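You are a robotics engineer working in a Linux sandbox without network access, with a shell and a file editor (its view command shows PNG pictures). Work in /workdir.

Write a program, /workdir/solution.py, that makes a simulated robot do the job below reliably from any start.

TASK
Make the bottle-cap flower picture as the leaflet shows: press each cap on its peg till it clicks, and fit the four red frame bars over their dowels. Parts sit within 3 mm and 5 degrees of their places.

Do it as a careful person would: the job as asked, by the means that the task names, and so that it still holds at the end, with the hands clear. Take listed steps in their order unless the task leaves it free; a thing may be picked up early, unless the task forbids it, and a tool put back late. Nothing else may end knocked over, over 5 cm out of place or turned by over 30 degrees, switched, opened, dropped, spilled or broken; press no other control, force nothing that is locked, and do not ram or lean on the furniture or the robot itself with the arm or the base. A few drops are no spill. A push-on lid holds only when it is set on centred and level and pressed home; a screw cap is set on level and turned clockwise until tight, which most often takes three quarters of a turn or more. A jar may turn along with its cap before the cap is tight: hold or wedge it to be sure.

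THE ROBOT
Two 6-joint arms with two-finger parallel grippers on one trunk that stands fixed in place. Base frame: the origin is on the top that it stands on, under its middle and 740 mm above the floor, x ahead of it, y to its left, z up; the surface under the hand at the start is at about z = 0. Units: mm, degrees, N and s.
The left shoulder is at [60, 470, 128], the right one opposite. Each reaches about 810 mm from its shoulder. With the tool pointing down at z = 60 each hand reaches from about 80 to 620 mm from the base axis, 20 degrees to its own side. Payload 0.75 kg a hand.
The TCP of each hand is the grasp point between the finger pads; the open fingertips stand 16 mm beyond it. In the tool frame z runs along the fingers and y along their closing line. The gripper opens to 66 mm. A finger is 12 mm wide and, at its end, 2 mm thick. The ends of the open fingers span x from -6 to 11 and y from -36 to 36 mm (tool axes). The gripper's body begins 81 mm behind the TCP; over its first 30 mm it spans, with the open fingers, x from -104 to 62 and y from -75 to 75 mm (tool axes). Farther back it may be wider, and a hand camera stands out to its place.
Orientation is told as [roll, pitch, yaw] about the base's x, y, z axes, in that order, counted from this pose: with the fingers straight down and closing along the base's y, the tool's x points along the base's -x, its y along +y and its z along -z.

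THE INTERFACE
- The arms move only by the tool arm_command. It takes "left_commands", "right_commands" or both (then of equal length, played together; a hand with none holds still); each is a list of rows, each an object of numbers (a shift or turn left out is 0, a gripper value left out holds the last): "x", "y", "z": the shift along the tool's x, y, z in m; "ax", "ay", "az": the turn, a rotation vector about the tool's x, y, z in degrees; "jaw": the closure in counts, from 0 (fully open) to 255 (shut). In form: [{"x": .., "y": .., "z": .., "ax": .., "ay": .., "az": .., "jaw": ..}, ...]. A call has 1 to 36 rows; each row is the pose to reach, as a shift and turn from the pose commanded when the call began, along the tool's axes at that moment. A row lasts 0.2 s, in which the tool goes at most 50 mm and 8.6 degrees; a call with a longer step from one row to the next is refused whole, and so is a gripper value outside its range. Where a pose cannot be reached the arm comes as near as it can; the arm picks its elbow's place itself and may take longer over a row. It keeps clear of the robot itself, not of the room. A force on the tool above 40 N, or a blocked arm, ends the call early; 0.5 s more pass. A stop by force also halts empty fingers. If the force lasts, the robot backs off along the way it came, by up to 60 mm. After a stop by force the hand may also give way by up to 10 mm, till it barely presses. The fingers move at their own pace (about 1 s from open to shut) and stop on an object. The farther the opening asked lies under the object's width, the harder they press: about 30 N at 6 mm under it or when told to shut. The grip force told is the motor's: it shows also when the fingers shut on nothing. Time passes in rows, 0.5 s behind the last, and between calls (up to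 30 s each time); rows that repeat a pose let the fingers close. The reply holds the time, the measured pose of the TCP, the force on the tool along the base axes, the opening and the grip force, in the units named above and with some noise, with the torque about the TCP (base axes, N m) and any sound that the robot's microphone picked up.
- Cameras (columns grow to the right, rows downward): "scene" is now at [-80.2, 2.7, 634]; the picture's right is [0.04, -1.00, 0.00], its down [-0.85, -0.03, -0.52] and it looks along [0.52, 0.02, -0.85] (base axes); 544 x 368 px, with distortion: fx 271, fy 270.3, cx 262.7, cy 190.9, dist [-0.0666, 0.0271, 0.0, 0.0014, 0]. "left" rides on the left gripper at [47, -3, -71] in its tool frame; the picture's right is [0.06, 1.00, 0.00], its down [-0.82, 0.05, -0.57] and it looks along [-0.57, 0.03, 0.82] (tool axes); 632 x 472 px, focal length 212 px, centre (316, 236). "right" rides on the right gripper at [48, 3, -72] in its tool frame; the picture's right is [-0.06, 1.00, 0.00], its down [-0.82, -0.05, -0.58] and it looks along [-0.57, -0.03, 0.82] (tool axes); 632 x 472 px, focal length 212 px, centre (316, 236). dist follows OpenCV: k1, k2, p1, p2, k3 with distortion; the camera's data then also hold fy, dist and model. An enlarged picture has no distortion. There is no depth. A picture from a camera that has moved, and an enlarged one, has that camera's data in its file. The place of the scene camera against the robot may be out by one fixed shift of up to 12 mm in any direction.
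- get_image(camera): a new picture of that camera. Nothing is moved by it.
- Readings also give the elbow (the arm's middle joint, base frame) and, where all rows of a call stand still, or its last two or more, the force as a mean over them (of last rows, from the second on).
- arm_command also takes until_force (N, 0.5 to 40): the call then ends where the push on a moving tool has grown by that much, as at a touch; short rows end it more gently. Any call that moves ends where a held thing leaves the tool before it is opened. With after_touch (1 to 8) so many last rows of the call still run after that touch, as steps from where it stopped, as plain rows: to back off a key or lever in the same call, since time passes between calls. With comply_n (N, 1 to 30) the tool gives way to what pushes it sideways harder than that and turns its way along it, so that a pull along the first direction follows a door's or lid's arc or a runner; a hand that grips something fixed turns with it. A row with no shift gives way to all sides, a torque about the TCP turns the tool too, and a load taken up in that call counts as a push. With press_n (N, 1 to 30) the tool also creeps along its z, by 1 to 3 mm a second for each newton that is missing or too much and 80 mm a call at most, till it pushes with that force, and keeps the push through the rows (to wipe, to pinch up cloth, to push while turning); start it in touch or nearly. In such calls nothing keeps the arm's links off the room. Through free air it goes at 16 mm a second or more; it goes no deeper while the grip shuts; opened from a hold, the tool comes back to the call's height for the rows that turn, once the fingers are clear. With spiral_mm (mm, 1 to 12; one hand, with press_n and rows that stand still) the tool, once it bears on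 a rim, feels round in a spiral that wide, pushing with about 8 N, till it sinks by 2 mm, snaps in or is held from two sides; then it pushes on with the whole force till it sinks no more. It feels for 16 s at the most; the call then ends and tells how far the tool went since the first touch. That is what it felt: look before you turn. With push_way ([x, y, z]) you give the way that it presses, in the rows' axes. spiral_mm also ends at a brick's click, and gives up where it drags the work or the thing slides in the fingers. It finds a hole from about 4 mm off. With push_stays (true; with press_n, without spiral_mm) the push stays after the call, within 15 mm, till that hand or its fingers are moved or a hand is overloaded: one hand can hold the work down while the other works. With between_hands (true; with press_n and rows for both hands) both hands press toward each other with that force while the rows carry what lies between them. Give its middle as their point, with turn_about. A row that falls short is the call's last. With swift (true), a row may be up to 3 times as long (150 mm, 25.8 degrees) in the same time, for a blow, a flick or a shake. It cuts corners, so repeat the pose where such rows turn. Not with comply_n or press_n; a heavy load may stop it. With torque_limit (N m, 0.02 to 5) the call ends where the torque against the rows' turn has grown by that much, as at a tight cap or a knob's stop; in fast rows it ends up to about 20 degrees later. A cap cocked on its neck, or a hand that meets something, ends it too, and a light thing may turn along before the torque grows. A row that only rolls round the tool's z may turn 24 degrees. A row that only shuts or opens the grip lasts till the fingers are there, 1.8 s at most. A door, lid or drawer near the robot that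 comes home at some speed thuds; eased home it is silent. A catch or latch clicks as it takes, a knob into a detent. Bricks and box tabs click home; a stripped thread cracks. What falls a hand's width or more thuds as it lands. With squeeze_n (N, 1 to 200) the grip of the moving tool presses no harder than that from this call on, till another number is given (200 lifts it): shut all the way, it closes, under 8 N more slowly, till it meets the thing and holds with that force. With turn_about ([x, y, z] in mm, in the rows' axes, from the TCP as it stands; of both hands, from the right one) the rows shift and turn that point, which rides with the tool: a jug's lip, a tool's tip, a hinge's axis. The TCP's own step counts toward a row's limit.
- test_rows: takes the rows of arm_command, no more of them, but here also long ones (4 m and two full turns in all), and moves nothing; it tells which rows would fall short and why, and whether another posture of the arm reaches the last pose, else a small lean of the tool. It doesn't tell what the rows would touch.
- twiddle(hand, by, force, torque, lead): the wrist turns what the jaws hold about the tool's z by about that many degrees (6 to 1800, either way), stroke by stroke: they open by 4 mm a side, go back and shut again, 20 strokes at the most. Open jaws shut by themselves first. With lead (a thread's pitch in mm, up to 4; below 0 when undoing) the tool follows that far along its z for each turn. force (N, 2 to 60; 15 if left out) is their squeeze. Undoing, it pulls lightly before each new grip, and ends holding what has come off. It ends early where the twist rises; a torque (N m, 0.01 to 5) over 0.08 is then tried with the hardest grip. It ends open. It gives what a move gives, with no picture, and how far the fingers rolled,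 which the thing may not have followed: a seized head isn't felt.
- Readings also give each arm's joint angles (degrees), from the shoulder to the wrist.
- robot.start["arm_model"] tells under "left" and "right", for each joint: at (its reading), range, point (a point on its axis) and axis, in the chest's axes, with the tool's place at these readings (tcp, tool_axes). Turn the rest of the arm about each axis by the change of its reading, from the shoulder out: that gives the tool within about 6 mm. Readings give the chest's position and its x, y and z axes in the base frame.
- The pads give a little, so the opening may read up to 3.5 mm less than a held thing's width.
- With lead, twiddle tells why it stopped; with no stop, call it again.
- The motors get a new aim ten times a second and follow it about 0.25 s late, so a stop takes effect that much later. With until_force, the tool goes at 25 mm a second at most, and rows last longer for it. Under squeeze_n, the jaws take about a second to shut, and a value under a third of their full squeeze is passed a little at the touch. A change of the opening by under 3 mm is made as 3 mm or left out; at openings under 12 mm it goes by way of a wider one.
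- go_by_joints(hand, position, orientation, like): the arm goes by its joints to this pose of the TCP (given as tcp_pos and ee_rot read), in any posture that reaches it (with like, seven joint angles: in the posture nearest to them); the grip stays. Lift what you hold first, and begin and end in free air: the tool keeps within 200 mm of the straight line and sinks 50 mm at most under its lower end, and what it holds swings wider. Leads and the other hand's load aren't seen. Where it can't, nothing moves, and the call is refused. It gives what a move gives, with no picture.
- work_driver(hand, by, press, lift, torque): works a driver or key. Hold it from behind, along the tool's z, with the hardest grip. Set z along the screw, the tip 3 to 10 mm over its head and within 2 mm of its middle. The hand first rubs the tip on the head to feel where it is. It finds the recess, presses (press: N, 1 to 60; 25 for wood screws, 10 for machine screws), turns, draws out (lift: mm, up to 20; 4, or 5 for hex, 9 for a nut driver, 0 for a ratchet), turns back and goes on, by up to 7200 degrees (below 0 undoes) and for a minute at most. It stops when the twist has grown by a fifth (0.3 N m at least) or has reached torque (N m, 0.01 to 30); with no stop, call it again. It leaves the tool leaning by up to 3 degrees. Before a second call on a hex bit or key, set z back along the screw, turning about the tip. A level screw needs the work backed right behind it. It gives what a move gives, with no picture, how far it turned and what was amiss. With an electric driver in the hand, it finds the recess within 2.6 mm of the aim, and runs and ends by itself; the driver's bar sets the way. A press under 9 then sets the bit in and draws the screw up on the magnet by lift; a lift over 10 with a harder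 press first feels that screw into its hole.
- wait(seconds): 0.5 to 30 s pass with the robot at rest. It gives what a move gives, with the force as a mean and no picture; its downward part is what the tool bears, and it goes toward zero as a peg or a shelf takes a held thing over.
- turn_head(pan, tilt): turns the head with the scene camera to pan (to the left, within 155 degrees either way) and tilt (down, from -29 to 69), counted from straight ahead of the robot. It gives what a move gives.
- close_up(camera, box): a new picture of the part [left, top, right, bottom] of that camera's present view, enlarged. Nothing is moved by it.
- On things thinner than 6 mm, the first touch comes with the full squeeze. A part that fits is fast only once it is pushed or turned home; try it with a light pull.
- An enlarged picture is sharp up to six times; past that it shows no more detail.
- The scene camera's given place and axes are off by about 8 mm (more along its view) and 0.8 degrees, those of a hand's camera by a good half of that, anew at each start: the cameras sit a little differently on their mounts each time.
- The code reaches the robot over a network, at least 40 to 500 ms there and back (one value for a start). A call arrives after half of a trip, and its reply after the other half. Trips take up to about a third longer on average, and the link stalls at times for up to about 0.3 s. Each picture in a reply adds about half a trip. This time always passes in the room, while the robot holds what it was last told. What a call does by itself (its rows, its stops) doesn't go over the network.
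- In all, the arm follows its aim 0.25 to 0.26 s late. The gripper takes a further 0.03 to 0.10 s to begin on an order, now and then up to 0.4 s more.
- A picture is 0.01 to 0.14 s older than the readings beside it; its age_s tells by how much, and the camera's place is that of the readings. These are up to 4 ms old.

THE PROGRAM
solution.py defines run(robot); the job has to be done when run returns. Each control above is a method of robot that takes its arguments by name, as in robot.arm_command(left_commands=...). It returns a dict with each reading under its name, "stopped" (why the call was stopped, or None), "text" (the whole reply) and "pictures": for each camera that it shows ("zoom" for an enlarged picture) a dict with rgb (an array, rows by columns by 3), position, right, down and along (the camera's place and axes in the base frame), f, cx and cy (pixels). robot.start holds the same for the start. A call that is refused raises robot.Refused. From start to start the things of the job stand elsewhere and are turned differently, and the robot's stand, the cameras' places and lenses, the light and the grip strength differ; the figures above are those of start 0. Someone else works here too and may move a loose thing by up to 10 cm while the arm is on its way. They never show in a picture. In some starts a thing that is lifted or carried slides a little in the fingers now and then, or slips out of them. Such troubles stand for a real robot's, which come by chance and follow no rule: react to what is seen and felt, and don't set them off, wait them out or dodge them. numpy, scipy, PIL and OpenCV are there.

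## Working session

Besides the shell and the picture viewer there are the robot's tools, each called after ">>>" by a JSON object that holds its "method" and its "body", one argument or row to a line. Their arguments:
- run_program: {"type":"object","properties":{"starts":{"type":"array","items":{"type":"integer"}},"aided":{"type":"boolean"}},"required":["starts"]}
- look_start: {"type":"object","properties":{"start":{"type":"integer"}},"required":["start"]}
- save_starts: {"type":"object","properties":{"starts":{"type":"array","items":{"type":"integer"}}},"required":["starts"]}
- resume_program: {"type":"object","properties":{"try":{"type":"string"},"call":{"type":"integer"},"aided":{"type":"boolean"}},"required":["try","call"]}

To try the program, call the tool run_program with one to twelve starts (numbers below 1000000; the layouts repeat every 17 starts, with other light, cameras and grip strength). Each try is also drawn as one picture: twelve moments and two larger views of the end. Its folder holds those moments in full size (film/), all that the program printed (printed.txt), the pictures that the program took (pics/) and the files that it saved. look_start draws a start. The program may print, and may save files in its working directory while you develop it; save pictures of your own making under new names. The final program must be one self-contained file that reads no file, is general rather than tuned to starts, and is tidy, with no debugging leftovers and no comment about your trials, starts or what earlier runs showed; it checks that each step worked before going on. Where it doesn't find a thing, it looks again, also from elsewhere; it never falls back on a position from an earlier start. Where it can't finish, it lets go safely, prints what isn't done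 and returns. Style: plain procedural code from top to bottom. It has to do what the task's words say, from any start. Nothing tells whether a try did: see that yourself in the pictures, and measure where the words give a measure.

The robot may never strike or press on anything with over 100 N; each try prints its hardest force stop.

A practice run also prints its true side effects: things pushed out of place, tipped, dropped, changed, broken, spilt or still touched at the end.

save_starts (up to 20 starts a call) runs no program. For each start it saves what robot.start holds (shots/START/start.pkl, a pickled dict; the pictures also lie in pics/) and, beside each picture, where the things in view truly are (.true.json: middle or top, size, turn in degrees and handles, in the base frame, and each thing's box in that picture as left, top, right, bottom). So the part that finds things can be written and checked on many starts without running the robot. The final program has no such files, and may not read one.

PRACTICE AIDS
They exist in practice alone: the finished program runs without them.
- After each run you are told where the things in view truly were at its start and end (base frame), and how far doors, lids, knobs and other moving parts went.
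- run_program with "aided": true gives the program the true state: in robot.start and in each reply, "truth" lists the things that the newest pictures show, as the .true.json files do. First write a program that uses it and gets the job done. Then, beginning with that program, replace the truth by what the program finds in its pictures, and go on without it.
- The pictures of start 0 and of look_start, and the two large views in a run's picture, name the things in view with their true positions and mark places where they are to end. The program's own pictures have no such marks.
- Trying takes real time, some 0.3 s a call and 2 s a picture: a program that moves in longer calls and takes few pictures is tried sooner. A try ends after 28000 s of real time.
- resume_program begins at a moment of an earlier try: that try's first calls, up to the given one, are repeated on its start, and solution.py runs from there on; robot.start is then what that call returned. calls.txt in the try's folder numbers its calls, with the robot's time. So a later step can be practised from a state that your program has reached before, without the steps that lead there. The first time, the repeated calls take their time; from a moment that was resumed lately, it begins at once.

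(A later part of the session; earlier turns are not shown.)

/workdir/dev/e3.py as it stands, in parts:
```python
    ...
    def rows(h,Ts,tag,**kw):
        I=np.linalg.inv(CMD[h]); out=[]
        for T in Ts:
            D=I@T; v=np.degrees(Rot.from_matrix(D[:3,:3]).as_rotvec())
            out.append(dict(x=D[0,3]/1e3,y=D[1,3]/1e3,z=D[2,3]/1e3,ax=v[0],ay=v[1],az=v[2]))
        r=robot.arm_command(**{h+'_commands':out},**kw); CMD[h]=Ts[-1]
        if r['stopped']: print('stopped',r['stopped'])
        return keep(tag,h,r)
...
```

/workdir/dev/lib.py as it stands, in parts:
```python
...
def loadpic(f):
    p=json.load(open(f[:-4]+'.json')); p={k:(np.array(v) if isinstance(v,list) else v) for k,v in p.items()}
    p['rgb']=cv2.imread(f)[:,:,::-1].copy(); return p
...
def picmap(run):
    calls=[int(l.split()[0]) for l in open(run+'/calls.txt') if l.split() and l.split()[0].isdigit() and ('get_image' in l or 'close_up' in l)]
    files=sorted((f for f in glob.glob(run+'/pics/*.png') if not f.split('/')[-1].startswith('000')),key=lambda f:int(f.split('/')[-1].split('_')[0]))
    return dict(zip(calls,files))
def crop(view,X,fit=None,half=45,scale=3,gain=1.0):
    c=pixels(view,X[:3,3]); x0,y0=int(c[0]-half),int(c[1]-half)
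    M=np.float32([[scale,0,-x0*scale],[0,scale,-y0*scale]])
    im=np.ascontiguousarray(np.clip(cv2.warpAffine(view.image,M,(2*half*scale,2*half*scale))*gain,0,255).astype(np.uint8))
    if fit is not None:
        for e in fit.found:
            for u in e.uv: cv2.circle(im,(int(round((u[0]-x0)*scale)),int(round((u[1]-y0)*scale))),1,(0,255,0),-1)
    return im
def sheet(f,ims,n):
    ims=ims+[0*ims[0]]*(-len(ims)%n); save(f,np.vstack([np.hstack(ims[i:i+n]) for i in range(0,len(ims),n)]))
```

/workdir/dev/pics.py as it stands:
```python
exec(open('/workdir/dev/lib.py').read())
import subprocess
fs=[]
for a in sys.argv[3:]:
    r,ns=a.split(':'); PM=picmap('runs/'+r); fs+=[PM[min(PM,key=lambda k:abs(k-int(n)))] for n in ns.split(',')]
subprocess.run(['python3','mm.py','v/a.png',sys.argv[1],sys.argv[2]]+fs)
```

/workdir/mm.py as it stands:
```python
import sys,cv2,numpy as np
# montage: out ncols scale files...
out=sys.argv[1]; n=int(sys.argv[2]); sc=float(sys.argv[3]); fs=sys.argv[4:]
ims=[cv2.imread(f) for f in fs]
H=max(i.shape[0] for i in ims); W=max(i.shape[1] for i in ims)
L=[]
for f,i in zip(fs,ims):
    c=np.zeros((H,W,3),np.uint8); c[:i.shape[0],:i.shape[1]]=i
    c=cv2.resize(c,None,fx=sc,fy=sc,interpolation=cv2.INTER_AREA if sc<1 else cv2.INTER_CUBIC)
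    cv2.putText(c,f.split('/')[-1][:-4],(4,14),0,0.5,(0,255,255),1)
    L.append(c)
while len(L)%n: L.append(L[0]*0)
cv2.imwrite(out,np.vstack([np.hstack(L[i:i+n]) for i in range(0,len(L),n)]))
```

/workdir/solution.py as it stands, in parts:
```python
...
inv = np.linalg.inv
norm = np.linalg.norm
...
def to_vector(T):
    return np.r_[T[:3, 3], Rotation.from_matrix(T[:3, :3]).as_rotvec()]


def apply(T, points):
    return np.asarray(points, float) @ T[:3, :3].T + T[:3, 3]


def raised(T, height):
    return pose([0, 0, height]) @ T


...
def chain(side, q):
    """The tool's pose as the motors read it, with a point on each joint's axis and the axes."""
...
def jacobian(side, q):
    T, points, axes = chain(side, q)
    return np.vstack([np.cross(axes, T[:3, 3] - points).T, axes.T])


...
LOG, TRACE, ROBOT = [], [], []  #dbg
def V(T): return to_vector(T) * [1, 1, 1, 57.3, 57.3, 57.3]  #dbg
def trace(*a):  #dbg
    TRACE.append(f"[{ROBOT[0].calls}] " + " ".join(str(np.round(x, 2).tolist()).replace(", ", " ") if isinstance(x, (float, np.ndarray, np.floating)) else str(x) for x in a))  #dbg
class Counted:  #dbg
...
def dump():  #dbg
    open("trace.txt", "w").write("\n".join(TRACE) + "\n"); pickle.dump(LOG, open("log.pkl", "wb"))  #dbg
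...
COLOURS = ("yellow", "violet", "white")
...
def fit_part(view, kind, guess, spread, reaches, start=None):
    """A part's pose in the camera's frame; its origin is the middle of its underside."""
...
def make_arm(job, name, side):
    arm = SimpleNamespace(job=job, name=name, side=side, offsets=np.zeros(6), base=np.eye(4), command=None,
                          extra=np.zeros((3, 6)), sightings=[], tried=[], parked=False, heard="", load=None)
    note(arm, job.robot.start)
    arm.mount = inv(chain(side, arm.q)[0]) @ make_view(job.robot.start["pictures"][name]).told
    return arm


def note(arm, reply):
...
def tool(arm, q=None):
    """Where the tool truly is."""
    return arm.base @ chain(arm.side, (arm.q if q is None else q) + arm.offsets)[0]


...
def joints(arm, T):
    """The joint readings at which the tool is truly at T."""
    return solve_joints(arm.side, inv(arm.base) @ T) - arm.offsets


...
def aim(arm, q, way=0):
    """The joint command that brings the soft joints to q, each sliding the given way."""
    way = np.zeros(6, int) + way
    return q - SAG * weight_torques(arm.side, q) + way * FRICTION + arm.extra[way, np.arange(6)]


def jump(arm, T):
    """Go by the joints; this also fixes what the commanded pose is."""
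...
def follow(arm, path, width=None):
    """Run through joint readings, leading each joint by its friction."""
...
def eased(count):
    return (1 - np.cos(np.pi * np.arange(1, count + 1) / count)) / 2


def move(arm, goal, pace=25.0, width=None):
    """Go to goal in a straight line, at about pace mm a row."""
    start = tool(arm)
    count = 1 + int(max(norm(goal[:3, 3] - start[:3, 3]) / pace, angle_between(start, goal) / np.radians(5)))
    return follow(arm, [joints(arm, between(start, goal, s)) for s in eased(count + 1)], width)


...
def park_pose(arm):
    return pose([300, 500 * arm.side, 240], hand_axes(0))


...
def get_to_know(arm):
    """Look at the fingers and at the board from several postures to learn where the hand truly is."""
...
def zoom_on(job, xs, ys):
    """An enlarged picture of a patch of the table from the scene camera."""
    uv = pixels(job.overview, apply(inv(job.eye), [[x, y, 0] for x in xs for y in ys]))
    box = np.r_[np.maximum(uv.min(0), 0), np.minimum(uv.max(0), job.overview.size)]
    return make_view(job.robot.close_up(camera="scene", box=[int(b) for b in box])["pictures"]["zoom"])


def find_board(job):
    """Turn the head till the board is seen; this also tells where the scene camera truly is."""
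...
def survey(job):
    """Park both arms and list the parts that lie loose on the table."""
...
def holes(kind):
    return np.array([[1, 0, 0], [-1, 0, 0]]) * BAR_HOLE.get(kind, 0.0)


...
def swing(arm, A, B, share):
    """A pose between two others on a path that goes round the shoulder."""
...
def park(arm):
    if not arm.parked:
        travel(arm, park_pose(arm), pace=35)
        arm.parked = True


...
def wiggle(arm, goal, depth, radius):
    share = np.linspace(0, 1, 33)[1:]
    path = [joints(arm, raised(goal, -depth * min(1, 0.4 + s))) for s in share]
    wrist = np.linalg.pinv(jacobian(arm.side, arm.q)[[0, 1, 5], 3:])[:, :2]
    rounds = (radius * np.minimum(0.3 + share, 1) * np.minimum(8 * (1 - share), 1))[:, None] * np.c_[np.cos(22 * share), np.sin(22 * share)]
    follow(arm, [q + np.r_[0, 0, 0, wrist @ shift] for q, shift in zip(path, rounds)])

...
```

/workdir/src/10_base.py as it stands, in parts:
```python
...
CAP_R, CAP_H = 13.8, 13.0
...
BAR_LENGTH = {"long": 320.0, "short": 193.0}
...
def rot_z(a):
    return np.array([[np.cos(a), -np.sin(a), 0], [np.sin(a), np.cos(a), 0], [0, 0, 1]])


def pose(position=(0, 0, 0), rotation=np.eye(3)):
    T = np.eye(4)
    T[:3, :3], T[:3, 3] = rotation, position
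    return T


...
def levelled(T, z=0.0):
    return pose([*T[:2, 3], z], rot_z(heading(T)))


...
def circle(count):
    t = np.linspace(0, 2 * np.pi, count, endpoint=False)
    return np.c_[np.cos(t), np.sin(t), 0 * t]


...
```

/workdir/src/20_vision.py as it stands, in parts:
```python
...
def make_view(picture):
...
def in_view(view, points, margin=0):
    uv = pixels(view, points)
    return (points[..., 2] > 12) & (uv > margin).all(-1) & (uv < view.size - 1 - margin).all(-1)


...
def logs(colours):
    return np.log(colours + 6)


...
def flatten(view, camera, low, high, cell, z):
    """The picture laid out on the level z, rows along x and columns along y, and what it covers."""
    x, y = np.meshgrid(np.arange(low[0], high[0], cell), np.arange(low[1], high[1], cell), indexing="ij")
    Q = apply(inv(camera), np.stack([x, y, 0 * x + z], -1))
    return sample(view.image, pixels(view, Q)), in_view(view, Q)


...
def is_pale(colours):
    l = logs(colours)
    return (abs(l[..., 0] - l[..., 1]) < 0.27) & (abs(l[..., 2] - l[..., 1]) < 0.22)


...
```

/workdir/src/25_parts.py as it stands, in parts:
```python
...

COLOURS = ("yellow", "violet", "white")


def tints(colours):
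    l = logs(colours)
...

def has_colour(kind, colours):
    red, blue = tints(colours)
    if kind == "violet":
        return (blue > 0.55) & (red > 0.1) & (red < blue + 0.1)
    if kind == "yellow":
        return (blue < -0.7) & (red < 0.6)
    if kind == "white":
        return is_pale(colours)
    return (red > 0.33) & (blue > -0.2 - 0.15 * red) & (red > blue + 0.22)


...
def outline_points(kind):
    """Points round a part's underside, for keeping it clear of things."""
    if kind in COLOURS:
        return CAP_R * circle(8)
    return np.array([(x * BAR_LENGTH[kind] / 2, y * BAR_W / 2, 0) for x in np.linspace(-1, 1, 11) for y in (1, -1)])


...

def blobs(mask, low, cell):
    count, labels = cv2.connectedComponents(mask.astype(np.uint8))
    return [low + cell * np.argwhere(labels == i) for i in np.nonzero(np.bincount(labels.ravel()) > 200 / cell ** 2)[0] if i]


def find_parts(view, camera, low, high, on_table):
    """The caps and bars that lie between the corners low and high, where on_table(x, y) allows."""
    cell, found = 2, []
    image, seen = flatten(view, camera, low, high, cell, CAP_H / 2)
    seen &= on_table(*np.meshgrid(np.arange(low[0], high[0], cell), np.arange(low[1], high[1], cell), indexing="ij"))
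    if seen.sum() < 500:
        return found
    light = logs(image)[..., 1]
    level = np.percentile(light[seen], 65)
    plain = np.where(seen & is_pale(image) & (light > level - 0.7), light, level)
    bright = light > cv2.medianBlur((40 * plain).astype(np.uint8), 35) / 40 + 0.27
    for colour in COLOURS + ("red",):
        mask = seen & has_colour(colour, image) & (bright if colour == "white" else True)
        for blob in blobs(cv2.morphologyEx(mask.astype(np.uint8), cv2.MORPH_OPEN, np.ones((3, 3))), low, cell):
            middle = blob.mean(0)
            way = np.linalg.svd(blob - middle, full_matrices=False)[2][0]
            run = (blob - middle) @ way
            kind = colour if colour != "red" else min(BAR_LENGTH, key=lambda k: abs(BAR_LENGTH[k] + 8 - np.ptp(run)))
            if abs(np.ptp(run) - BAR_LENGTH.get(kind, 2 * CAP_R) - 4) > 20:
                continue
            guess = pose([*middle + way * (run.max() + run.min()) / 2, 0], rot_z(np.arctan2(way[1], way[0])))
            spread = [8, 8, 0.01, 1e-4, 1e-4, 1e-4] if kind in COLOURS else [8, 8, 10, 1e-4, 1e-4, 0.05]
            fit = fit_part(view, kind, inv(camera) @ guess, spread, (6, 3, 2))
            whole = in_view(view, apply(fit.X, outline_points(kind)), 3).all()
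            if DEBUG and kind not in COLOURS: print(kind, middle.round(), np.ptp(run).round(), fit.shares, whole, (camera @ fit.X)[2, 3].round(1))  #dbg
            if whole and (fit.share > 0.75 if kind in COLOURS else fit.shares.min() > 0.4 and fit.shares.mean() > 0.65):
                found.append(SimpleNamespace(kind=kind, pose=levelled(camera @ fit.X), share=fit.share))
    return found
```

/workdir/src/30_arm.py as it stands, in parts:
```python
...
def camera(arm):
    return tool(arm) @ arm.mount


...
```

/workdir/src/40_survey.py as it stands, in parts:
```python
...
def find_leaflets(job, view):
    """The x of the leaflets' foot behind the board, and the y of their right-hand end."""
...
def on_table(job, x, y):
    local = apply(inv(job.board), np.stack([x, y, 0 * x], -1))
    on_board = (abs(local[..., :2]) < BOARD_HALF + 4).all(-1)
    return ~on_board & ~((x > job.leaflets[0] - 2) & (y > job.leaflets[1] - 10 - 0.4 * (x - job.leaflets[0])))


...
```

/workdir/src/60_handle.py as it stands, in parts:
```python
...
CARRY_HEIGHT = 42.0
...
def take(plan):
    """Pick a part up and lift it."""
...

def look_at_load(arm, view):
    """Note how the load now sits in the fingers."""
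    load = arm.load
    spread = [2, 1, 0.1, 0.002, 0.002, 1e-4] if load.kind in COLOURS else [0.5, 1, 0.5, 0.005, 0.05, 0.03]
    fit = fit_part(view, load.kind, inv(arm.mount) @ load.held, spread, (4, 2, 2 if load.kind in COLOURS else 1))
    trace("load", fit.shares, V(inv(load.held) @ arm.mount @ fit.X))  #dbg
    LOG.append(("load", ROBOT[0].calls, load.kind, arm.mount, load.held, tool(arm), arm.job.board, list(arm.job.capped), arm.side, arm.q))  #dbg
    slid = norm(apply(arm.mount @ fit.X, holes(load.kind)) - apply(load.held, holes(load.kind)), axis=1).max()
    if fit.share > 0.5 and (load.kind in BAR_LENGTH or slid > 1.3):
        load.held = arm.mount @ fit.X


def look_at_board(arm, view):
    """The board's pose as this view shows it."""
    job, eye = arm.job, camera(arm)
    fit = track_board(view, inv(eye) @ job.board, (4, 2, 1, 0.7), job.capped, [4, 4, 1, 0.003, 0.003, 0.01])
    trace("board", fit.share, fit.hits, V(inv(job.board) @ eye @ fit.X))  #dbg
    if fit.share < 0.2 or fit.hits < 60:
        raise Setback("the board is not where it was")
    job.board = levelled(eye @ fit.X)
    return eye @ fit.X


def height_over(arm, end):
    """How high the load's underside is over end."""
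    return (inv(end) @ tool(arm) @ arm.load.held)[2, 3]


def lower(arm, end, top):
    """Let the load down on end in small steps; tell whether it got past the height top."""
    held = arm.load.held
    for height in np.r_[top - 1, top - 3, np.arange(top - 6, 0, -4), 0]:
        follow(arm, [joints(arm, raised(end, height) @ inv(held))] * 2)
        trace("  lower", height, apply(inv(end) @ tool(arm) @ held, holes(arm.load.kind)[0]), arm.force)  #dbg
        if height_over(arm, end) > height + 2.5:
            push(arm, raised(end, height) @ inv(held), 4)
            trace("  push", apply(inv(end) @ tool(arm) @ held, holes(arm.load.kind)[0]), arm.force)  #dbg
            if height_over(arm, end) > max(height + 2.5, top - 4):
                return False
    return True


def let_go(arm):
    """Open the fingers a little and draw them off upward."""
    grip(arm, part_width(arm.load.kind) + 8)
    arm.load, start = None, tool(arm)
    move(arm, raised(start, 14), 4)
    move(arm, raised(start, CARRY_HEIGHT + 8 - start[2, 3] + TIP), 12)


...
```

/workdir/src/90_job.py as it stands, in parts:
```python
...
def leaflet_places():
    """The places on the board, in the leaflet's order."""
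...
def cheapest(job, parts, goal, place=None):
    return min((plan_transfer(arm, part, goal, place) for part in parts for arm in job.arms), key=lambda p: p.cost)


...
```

```bash
cd /workdir && python3 - <<'E'
p='src/60_handle.py'; s=open(p).read()
a=s.index('def look_at_load('); b=s.index('def look_at_board(')
s=s[:a]+'''def look_at_load(arm, view):
    """Note how the load now sits in the fingers; it may have slid down."""
    load = arm.load
    turns, reaches = ([0.002, 0.002, 1e-4], (6, 3, 2)) if load.kind in COLOURS else ([0.005, 0.05, 0.03], (6, 3, 1.5, 1))
    fit = fit_part(view, load.kind, inv(arm.mount) @ load.held, [0.4, 1, 3] + turns, reaches)
    trace("load", fit.shares, V(inv(load.held) @ arm.mount @ fit.X))  #dbg
    LOG.append(("load", ROBOT[0].calls, load.kind, arm.mount, load.held, tool(arm), arm.job.board, list(arm.job.capped), arm.side, arm.q))  #dbg
    if fit.share > 0.5:
        load.held = arm.mount @ fit.X


'''+s[b:]
a=s.index('def lower('); b=s.index('def let_go(')
s=s[:a]+'''def wiggle(arm, goal):
    """Bear lightly toward goal while the wrist circles, so that the load can find its way on."""
    share = np.linspace(0, 1, 33)[1:]
    radius = 2.5 * np.minimum(0.3 + share, 1) * np.minimum(8 * (1 - share), 1)
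    wrist = np.linalg.pinv(jacobian(arm.side, arm.q)[[0, 1, 5], 3:])
    follow(arm, [joints(arm, goal) + np.r_[0, 0, 0, wrist @ [r * np.cos(a), r * np.sin(a), 0]]
                 for r, a in zip(radius, 22 * share)])


def lower(arm, end, top):
    """Let the load down on end in small steps; tell whether it got past the height top."""
    hand = inv(arm.load.held)
    for height in (top - 1, top - 3, top - 6):
        follow(arm, [joints(arm, raised(end, height) @ hand)] * 2)
        trace("  lower", height, apply(inv(end) @ tool(arm) @ inv(hand), holes(arm.load.kind)[0]), arm.force)  #dbg
        if height_over(arm, end) > height + 2.5:
            wiggle(arm, raised(end, top - 3) @ hand)
            trace("  wiggle", apply(inv(end) @ tool(arm) @ inv(hand), holes(arm.load.kind)[0]), arm.force)  #dbg
            if height_over(arm, end) > top - 1.5:
                return False
            break
    move(arm, end @ hand, 3)
    trace("  lower", 0, apply(inv(end) @ tool(arm) @ inv(hand), holes(arm.load.kind)[0]), arm.force)  #dbg
    return height_over(arm, end) < top - 4


'''+s[b:]
open(p,'w').write(s)
E
cat > dev/m_drop.py <<'E'
def run(robot):
    robot = Counted(robot)
    job = SimpleNamespace(robot=robot, capped=[], leaflets=None, places=leaflet_places())
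    job.arms = [make_arm(job, "left", 1), make_arm(job, "right", -1)]
    for arm in job.arms:
        jump(arm, park_pose(arm)); arm.parked = True
    find_board(job); survey(job)
    for arm in job.arms:
        get_to_know(arm); park(arm)
    rng = np.random.default_rng(int(job.board[0, 3] * 10))
    for n, place in enumerate(job.places[:14]):
        try:
            plan = cheapest(job, [p for p in job.parts if p.kind == place.kind], job.board @ place.seat, place)
            take(plan); arm, load = plan.arm, plan.arm.load
            goal = raised(plan.end, CARRY_HEIGHT - plan.end[2, 3]) @ inv(load.held)
            start = tool(arm)
            count = 2 + int(norm(goal[:3, 3] - start[:3, 3]) / 22)
            path = [joints(arm, swing(arm, start, goal, s)) for s in eased(count)]
            k = int(count * rng.uniform(0.3, 0.9)); rows = []
            for i, q in enumerate(path[:k + 4]):
                T = chain(arm.side, aim(arm, q, np.sign(q - arm.q).astype(int)))[0]; v = to_vector(inv(arm.command) @ T)
                rows.append(dict(zip(("x", "y", "z", "ax", "ay", "az"), np.r_[v[:3] / 1000, np.degrees(v[3:])].tolist())))
                if i >= k - 2: rows[-1]["jaw"] = 120
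            try:
                note(arm, robot.arm_command(**{arm.name + "_commands": rows}, swift=True)); arm.command = T
            except robot.Refused as e: print(e)
            arm.load = None
            move(arm, raised(tool(arm), 20)); jump(arm, tool(arm))
        except Setback as e:
            print(e)
            for arm in job.arms:
                if not arm.parked: move(arm, raised(tool(arm), 30)); jump(arm, tool(arm))
    for arm in job.arms: park(arm)
    x, y = job.board[:2, 3]
    zoom_on(job, (x - 160, x + 160), (y - 300, y + 300))
    dump()
E
cp src/90_job.py /tmp/90.py; cat src/[0-9]*.py dev/m_drop.py > solution.py
```

```text
(no output)
```

>>> {"method": "run_program", "body": {
  "starts": [15,7,13]
}}

```text
start 15: the program ran to its end; ended at 465 s after 314 calls; force stops 0; side effects: easel leaflet was pushed out of place; picture: runs/020_start15/film.png
truly, at the start (base frame, mm): long frame bar middle [370.0, 243.0, 7.0], turned -1.0 degrees; long frame bar middle [336.0, -158.0, 7.0], turned 3.0 degrees; short frame bar middle [376.0, 330.0, 7.0], turned -10.0 degrees; short frame bar middle [409.0, -229.0, 7.0], turned 1.0 degrees; yellow bottle cap middle [187.0, -359.0, 7.0], turned -20.0 degrees; yellow bottle cap middle [511.0, 346.0, 7.0], turned -85.0 degrees; violet bottle cap middle [546.0, -263.0, 7.0], turned 59.0 degrees; violet bottle cap middle [423.0, 416.0, 7.0], turned -174.0 degrees; violet bottle cap middle [239.0, 333.0, 7.0], turned -156.0 degrees; violet bottle cap middle [178.0, 18.0, 7.0], turned -177.0 degrees; violet bottle cap middle [510.0, -76.0, 7.0], turned -148.0 degrees; white bottle cap middle [322.0, -293.0, 7.0], turned -26.0 degrees; white bottle cap middle [618.0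, -217.0, 7.0], turned 145.0 degrees; white bottle cap middle [336.0, 495.0, 7.0], turned 43.0 degrees; white bottle cap middle [487.0, 457.0, 7.0], turned 133.0 degrees; white bottle cap middle [271.0, 499.0, 7.0], turned 130.0 degrees
truly, at the end (base frame, mm): long frame bar middle [370.0, 243.0, 7.0], turned -1.0 degrees; long frame bar middle [335.0, -158.0, 7.0], turned 3.0 degrees; short frame bar middle [376.0, 330.0, 7.0], turned -10.0 degrees; short frame bar middle [372.0, -184.0, 7.0], turned -3.0 degrees; yellow bottle cap middle [226.0, -321.0, 7.0], turned -13.0 degrees; yellow bottle cap middle [498.0, 303.0, 7.0], turned -89.0 degrees; violet bottle cap middle [546.0, -263.0, 7.0], turned 59.0 degrees; violet bottle cap middle [439.0, 350.0, 7.0], turned 172.0 degrees; violet bottle cap middle [313.0, 276.0, 7.0], turned 139.0 degrees; violet bottle cap middle [134.0, 5.0, 7.0], turned 33.0 degrees; violet bottle cap middle [464.0, 5.0, 7.0], turned -55.0 degrees; white bottle cap middle [385.0, -178.0, 21.0], turned -30.0 degrees; white bottle cap middle [537.0, -99.0, 7.0], turned 150.0 degrees; white bottle cap middle [392.0, 432.0, 7.0], turned 42.0 degrees; white bottle cap middle [479.0, 69.0, 7.0], turned 41.0 degrees; white bottle cap middle [358.0, 414.0, 7.0], turned 112.0 degrees
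the violet part is not where it lay

start 7: the program ran to its end; ended at 468 s after 282 calls; force stops 0; side effects: roll leaflet was pushed out of place; easel leaflet was pushed out of place; picture: runs/020_start7/film.png
truly, at the start (base frame, mm): long frame bar middle [150.0, 193.0, 7.0], turned -2.0 degrees; long frame bar middle [226.0, -226.0, 7.0], turned -4.0 degrees; short frame bar middle [159.0, 268.0, 7.0], turned -3.0 degrees; short frame bar middle [236.0, -373.0, 7.0], turned 69.0 degrees; yellow bottle cap middle [66.0, -293.0, 7.0], turned -172.0 degrees; yellow bottle cap middle [248.0, 512.0, 7.0], turned 12.0 degrees; violet bottle cap middle [465.0, -386.0, 7.0], turned -73.0 degrees; violet bottle cap middle [230.0, 313.0, 7.0], turned -6.0 degrees; violet bottle cap middle [299.0, 249.0, 7.0], turned 107.0 degrees; violet bottle cap middle [412.0, -168.0, 7.0], turned 115.0 degrees; violet bottle cap middle [482.0, -300.0, 7.0], turned 13.0 degrees; white bottle cap middle [306.0, -520.0, 7.0], turned 74.0 degrees; white bottle cap middle [399.0, -329.0, 7.0], turned -19.0 degrees; white bottle cap middle [282.0, 403.0, 7.0], turned -124.0 degrees; white bottle cap middle [108.0, 326.0, 7.0], turned 175.0 degrees; white bottle cap middle [394.0, 275.0, 7.0], turned 78.0 degrees
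truly, at the end (base frame, mm): long frame bar middle [150.0, 193.0, 7.0], turned -2.0 degrees; long frame bar middle [226.0, -226.0, 7.0], turned -4.0 degrees; short frame bar middle [159.0, 268.0, 7.0], turned -3.0 degrees; short frame bar middle [236.0, -373.0, 7.0], turned 69.0 degrees; yellow bottle cap middle [142.0, -169.0, 22.0], turned -173.0 degrees; yellow bottle cap middle [340.0, 335.0, 7.0], turned -17.0 degrees; violet bottle cap middle [382.0, -81.0, 7.0], turned -54.0 degrees; violet bottle cap middle [289.0, 123.0, 22.0], turned -11.0 degrees; violet bottle cap middle [302.0, 238.0, 7.0], turned 108.0 degrees; violet bottle cap middle [403.0, -130.0, 7.0], turned 122.0 degrees; violet bottle cap middle [428.0, -236.0, 7.0], turned 35.0 degrees; white bottle cap middle [364.0, -294.0, 7.0], turned 159.0 degrees; white bottle cap middle [378.0, -188.0, 7.0], turned -19.0 degrees; white bottle cap middle [323.0, 322.0, 13.0], turned -90.0 degrees; white bottle cap middle [108.0, 326.0, 7.0], turned 175.0 degrees; white bottle cap middle [343.0, 279.0, 7.0], turned 78.0 degrees
the white part is not where it lay
the white part is not where it lay
the white part is not where it lay

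start 13: the program ran to its end; ended at 509 s after 314 calls; force stops 0; side effects: none; picture: runs/020_start13/film.png
truly, at the start (base frame, mm): long frame bar middle [182.0, 243.0, 7.0], turned -1.0 degrees; long frame bar middle [303.0, -161.0, 7.0], turned 2.0 degrees; short frame bar middle [309.0, 335.0, 7.0], turned -13.0 degrees; short frame bar middle [355.0, -202.0, 7.0], turned 0.0 degrees; yellow bottle cap middle [60.0, -166.0, 7.0], turned -108.0 degrees; yellow bottle cap middle [199.0, 508.0, 7.0], turned 101.0 degrees; violet bottle cap middle [394.0, -371.0, 7.0], turned -141.0 degrees; violet bottle cap middle [453.0, 180.0, 7.0], turned -149.0 degrees; violet bottle cap middle [398.0, 451.0, 7.0], turned 6.0 degrees; violet bottle cap middle [180.0, -278.0, 7.0], turned -102.0 degrees; violet bottle cap middle [451.0, -361.0, 7.0], turned 106.0 degrees; white bottle cap middle [441.0, -25.0, 7.0], turned 158.0 degrees; white bottle cap middle [251.0, -400.0, 7.0], turned 5.0 degrees; white bottle cap middle [450.0, 470.0, 7.0], turned 131.0 degrees; white bottle cap middle [293.0, 518.0, 7.0], turned -13.0 degrees; white bottle cap middle [208.0, 396.0, 7.0], turned 179.0 degrees
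truly, at the end (base frame, mm): long frame bar middle [182.0, 243.0, 7.0], turned -1.0 degrees; long frame bar middle [273.0, -164.0, 7.0], turned 2.0 degrees; short frame bar middle [309.0, 335.0, 7.0], turned -13.0 degrees; short frame bar middle [355.0, -202.0, 7.0], turned 0.0 degrees; yellow bottle cap middle [85.0, -150.0, 7.0], turned -111.0 degrees; yellow bottle cap middle [347.0, 226.0, 13.0], turned 72.0 degrees; violet bottle cap middle [415.0, -332.0, 7.0], turned -140.0 degrees; violet bottle cap middle [453.0, 179.0, 7.0], turned -151.0 degrees; violet bottle cap middle [397.0, 191.0, 22.0], turned -10.0 degrees; violet bottle cap middle [189.0, -254.0, 7.0], turned -99.0 degrees; violet bottle cap middle [361.0, 13.0, 26.0], turned 149.0 degrees; white bottle cap middle [429.0, 18.0, 14.0], turned 90.0 degrees; white bottle cap middle [263.0, -388.0, 7.0], turned 11.0 degrees; white bottle cap middle [474.0, 202.0, 7.0], turned 103.0 degrees; white bottle cap middle [432.0, 226.0, 7.0], turned -11.0 degrees; white bottle cap middle [302.0, 278.0, 7.0], turned 158.0 degrees
```

```bash
cd /workdir; python3 dev/pics.py 2 1 020_start15:999 020_start7:999 020_start13:999
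```

```text
(no output)
```

View /workdir/v/a.png

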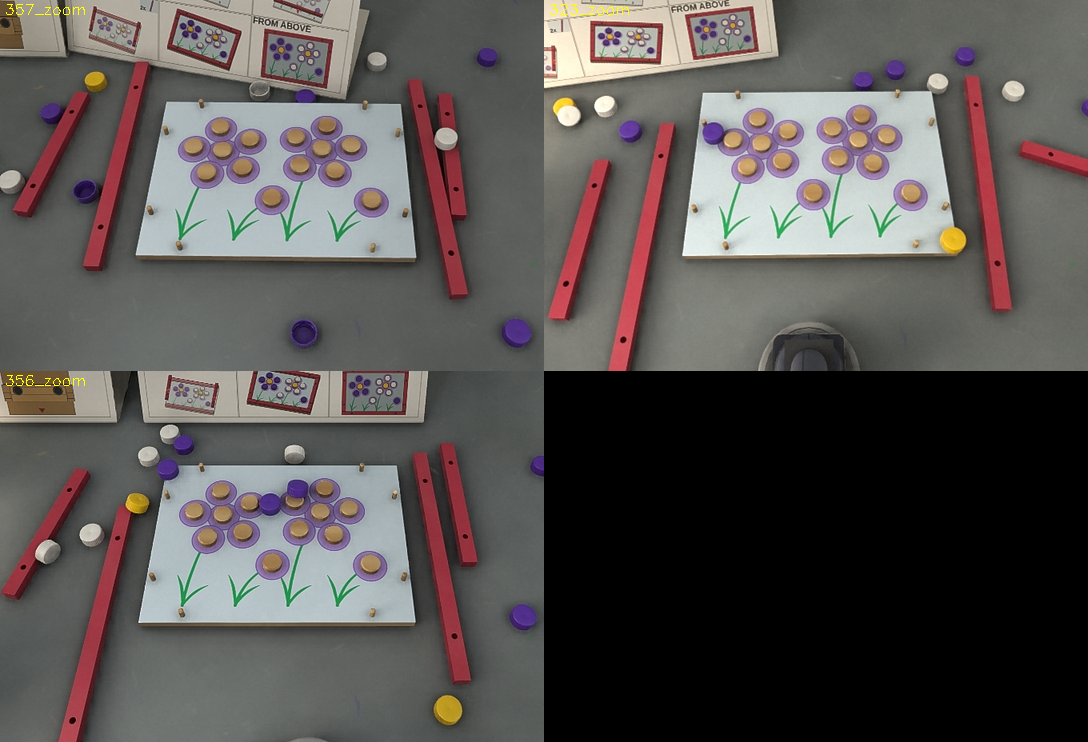

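```bash
cd /workdir && cp -r src /tmp/src_before_stray && python3 - <<'E'
p='src/25_parts.py'; s=open(p).read()
a=s.index('def blobs(')
s=s[:a]+'''def blobs(mask, low, cell):
    count, labels = cv2.connectedComponents(mask.astype(np.uint8))
    return [low + cell * np.argwhere(labels == i) for i in np.nonzero(np.bincount(labels.ravel()) > 200 / cell ** 2)[0] if i]


def main_axes(blob):
    return np.linalg.svd(blob - blob.mean(0), full_matrices=False)[2]


def split_caps(blob, eye):
    """Cut a patch of a cap's colour into single caps."""
    slant = norm(blob.mean(0) - eye[:2]) / eye[2]
    count = max(int(0.4 + len(blob) * CELL ** 2 / (CAP_R * (np.pi * CAP_R + 2 * CAP_H * slant))), 1)
    return np.array_split(blob[np.argsort(blob @ main_axes(blob)[0])], count) if count <= 3 else []


def split_bars(blob):
    """Cut a red patch into straight strips, the longest first."""
    if np.ptp(blob @ main_axes(blob)[1]) < 38:
        return [blob]
    across = (blob - blob.mean(0)) @ circle(360)[:180, :2].T
    offsets = np.arange(-150, 150, 2)
    counts = np.array([(abs(across - offset) < 12).sum(0) for offset in offsets])
    offset, way = np.unravel_index(counts.argmax(), counts.shape)
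    away = abs(across[:, way] - offsets[offset])
    return [strip for strip in (blob[away < 12], blob[away > 16]) if len(strip) * CELL ** 2 > 1500]


def guess_parts(view, camera, z, allowed):
    """Rough poses of parts that would stand at the level z, from the colours where allowed(x, y)."""
    image, seen = flatten(view, camera, TABLE_LOW, TABLE_HIGH, CELL, z + CAP_H / 2)
    seen[seen] = allowed(*(TABLE_LOW + CELL * np.argwhere(seen)).T)
    if seen.sum() < 500:
        return []
    light = logs(image)[..., 1]
    level = np.percentile(light[seen], 65)
    plain = np.where(seen & is_pale(image) & (light > level - 0.7), light, level)
    white = light > cv2.medianBlur((40 * plain).astype(np.uint8), 35) / 40 + 0.27
    if z > 0:
        warm = cv2.GaussianBlur(warmth(image), (0, 0), 1)
        white = warm > np.median(warm[seen]) + 0.05
    guesses = []
    for colour in COLOURS + ("red",):
        mask = seen & has_colour(colour, image) & (white if colour == "white" else True)
        for patch in blobs(cv2.morphologyEx(mask.astype(np.uint8), cv2.MORPH_OPEN, np.ones((3, 3))), TABLE_LOW, CELL):
            for blob in split_caps(patch, camera[:3, 3]) if colour in COLOURS else split_bars(patch):
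                middle, way = blob.mean(0), main_axes(blob)[0]
                run = (blob - middle) @ way
                kind = colour if colour in COLOURS else min(BAR_LENGTH, key=lambda k: abs(BAR_LENGTH[k] - np.ptp(run)))
                if abs(np.ptp(run) - BAR_LENGTH.get(kind, 2 * CAP_R) - 4) < 22:
                    at = pose([*middle + way * (run.max() + run.min()) / 2, z], rot_z(np.arctan2(way[1], way[0])))
                    guesses.append(SimpleNamespace(kind=kind, pose=at, stray=True, area=len(blob) * CELL ** 2))
    return guesses


def find_parts(view, camera, allowed):
    """The caps and bars that lie flat on the table, where allowed(x, y)."""
    found = []
    for guess in guess_parts(view, camera, 0, allowed):
        kind = guess.kind
        spread = [8, 8, 0.01, 1e-4, 1e-4, 1e-4] if kind in COLOURS else [8, 8, 10, 1e-4, 1e-4, 0.05]
        fit = fit_part(view, kind, inv(camera) @ guess.pose, spread, (6, 3, 2))
        whole = in_view(view, apply(fit.X, outline_points(kind)), 3).all()
        if whole and (fit.share > 0.75 if kind in COLOURS else fit.shares.min() > 0.4 and fit.shares.mean() > 0.65):
            found.append(SimpleNamespace(kind=kind, pose=levelled(camera @ fit.X), stray=False, share=fit.share))
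    return found


'''
s=s.replace('''COLOURS = ("yellow", "violet", "white")
''','''COLOURS = ("yellow", "violet", "white")
TABLE_LOW, TABLE_HIGH = np.array([-60, -660]), np.array([780, 680])
CELL = 2
''')
s=s.replace('''def has_colour(''','''def warmth(colours):
    l = logs(colours)
    return l[..., 0] - l[..., 2]


def has_colour(''')
open(p,'w').write(s)
E
cat > dev/c10.py <<'E'
exec(open('/workdir/dev/lib.py').read())
import time
for run in sorted(glob.glob('runs/01[234]_*')):
    PM=picmap(run); L=pickle.load(open(run+'/log.pkl','rb')); B,eye=L[0][-2:]
    job=SimpleNamespace(board=B,eye=eye); t=time.process_time()
    views=[make_view(loadpic(PM[n])) for n in (6,7,8)]
    job.leaflets=find_leaflets(job,views[0])
    found=[p for v in views for p in find_parts(v,eye,lambda x,y:on_table(job,x,y))]
    parts=[]
    for part in sorted(found, key=lambda p: -p.share):
        if all(norm(part.pose[:2, 3] - p.pose[:2, 3]) > 18 for p in parts): parts.append(part)
    print(run[5:],[sum(p.kind==k for p in parts) for k in COLOURS+('long','short')],round(min(p.share for p in parts),2),round(time.process_time()-t,1),end='; ')
E
python3 dev/c10.py
```

```text
012_start0 [2, 6, 6, 2, 2] 0.9 0.9; 012_start9 [2, 6, 6, 1, 2] 0.88 0.8; 013_start1 [2, 6, 6, 2, 2] 0.9 0.8; 013_start2 [2, 6, 6, 2, 2] 0.81 0.9; 013_start3 [2, 6, 6, 2, 2] 0.76 0.9; 013_start7 [2, 6, 6, 2, 2] 0.94 0.9; 014_start10 [2, 6, 6, 2, 2] 0.77 0.8; 014_start11 [2, 6, 6, 2, 2] 0.78 0.9; 014_start12 [2, 6, 6, 2, 2] 0.94 0.8; 014_start13 [2, 6, 6, 2, 2] 0.91 0.9; 014_start14 [2, 6, 6, 2, 2] 0.96 1.1; 014_start15 [2, 6, 6, 2, 2] 0.87 1.0; 014_start16 [2, 6, 6, 2, 2] 0.89 0.9; 014_start4 [2, 6, 6, 2, 2] 0.86 0.9; 014_start5 [2, 6, 6, 2, 2] 0.78 0.9; 014_start6 [2, 6, 6, 2, 2] 0.84 0.9; 014_start8 [2, 6, 6, 2, 2] 0.96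 0.9; 
```

```bash
cd /workdir && cat > dev/c11.py <<'E'
exec(open('/workdir/dev/lib.py').read())
ims=[]
for run in sorted(glob.glob('runs/01[234]_*')):
    PM=picmap(run); L=pickle.load(open(run+'/log.pkl','rb')); B,eye=L[0][-2:]
    job=SimpleNamespace(board=B,eye=eye)
    views=[make_view(loadpic(PM[n])) for n in (6,7,8)]
    job.leaflets=find_leaflets(job,views[0]); best={}
    for i,v in enumerate(views):
        for g in guess_parts(v,eye,0,lambda x,y:on_table(job,x,y)):
            kind=g.kind
            fit=fit_part(v,kind,inv(eye)@g.pose,[8, 8, 0.01, 1e-4, 1e-4, 1e-4] if kind in COLOURS else [8, 8, 10, 1e-4, 1e-4, 0.05],(6,3,2))
            if not in_view(v, apply(fit.X, outline_points(kind)), 3).all(): continue
            key=next((k for k in best if norm(np.array(k[1:])-g.pose[:2,3])<18),(kind,*g.pose[:2,3].round()))
            if key not in best or best[key][0]<fit.shares.mean(): best[key]=(fit.shares.mean(),fit.shares,g.area,v,fit)
    for k,b in best.items():
        if b[0]<0.85: print(run[5:],k[0],np.array(k[1:]),b[1].round(2),b[2]); ims.append(crop(b[3],b[4].X,b[4],half=100 if k[0] in BAR_LENGTH else 25,scale=1 if k[0] in BAR_LENGTH else 4))
sheet('v/a.png',ims[:25],5)
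E
python3 dev/c11.py
```

```text
012_start0 violet [314. 580.] [0.42] 1356
012_start0 white [ 134. -602.] [0.1] 340
012_start0 white [ 523. -608.] [0.25] 620
012_start9 violet [254. 646.] [0.43] 1428
013_start1 violet [311. 572.] [0.36] 1396
013_start1 white [ 122. -612.] [0.38] 564
013_start1 white [ 515. -618.] [0.25] 632
013_start2 violet [273. 635.] [0.4] 1472
013_start2 white [ 471. -554.] [0.25] 624
013_start2 white [508. -48.] [0.15] 204
013_start3 violet [303. 649.] [0.1] 1432
013_start3 white [ 148. -533.] [0.11] 212
013_start3 white [ 496. -541.] [0.26] 664
013_start7 violet [201. 590.] [0.36] 1308
013_start7 white [ 458. -594.] [0.22] 556
014_start10 violet [324. 586.] [0.43] 1372
014_start10 white [ 526. -601.] [0.24] 564
014_start11 violet [252. 529.] [0.51] 1376
014_start11 white [493. 660.] [0.26] 252
014_start12 white [538. -64.] [0.1] 204
014_start12 violet [311. 591.] [0.43] 1312
014_start12 white [  42. -594.] [0.22] 312
014_start12 white [ 121. -593.] [0.18] 308
014_start12 white [ 513. -599.] [0.26] 584
014_start13 violet [245. 634.] [0.39] 1408
014_start13 white [ 35. 646.] [0.24] 572
014_start13 white [ 463. -555.] [0.39] 656
014_start14 white [554.  28.] [0.] 300
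014_start14 violet [315. 595.] [0.36] 1452
014_start14 white [554. -66.] [0.] 324
014_start14 white [554. 268.] [0.03] 252
014_start14 white [  55. -595.] [0.22] 492
014_start14 white [ 132. -590.] [0.11] 244
014_start14 white [ 516. -592.] [0.28] 596
014_start15 violet [300. 639.] [0.35] 1464
014_start15 white [542. 315.] [0.07] 264
014_start15 white [ 501. -548.] [0.22] 620
014_start16 violet [305. 578.] [0.44] 1380
014_start16 white [ 133. -606.] [0.08] 280
014_start16 white [ 527. -608.] [0.26] 604
014_start4 violet [327. 583.] [0.43] 1364
014_start4 white [  50. -599.] [0.21] 240
014_start4 white [ 133. -598.] [0.21] 340
014_start4 white [ 525. -609.] [0.42] 512
014_start4 white [ 558. -178.] [0.26] 324
014_start5 violet [306. 589.] [0.42] 1364
014_start5 white [  56. -601.] [0.22] 372
014_start5 white [ 135. -597.] [0.1] 356
014_start5 white [ 525. -598.] [0.31] 552
014_start6 violet [332. 581.] [0.36] 1468
014_start6 white [ 151. -611.] [0.51] 712
014_start8 violet [287. 586.] [0.42] 1412
014_start8 white [  24. -600.] [0.19] 232
014_start8 white [ 507. -602.] [0.25] 368
```

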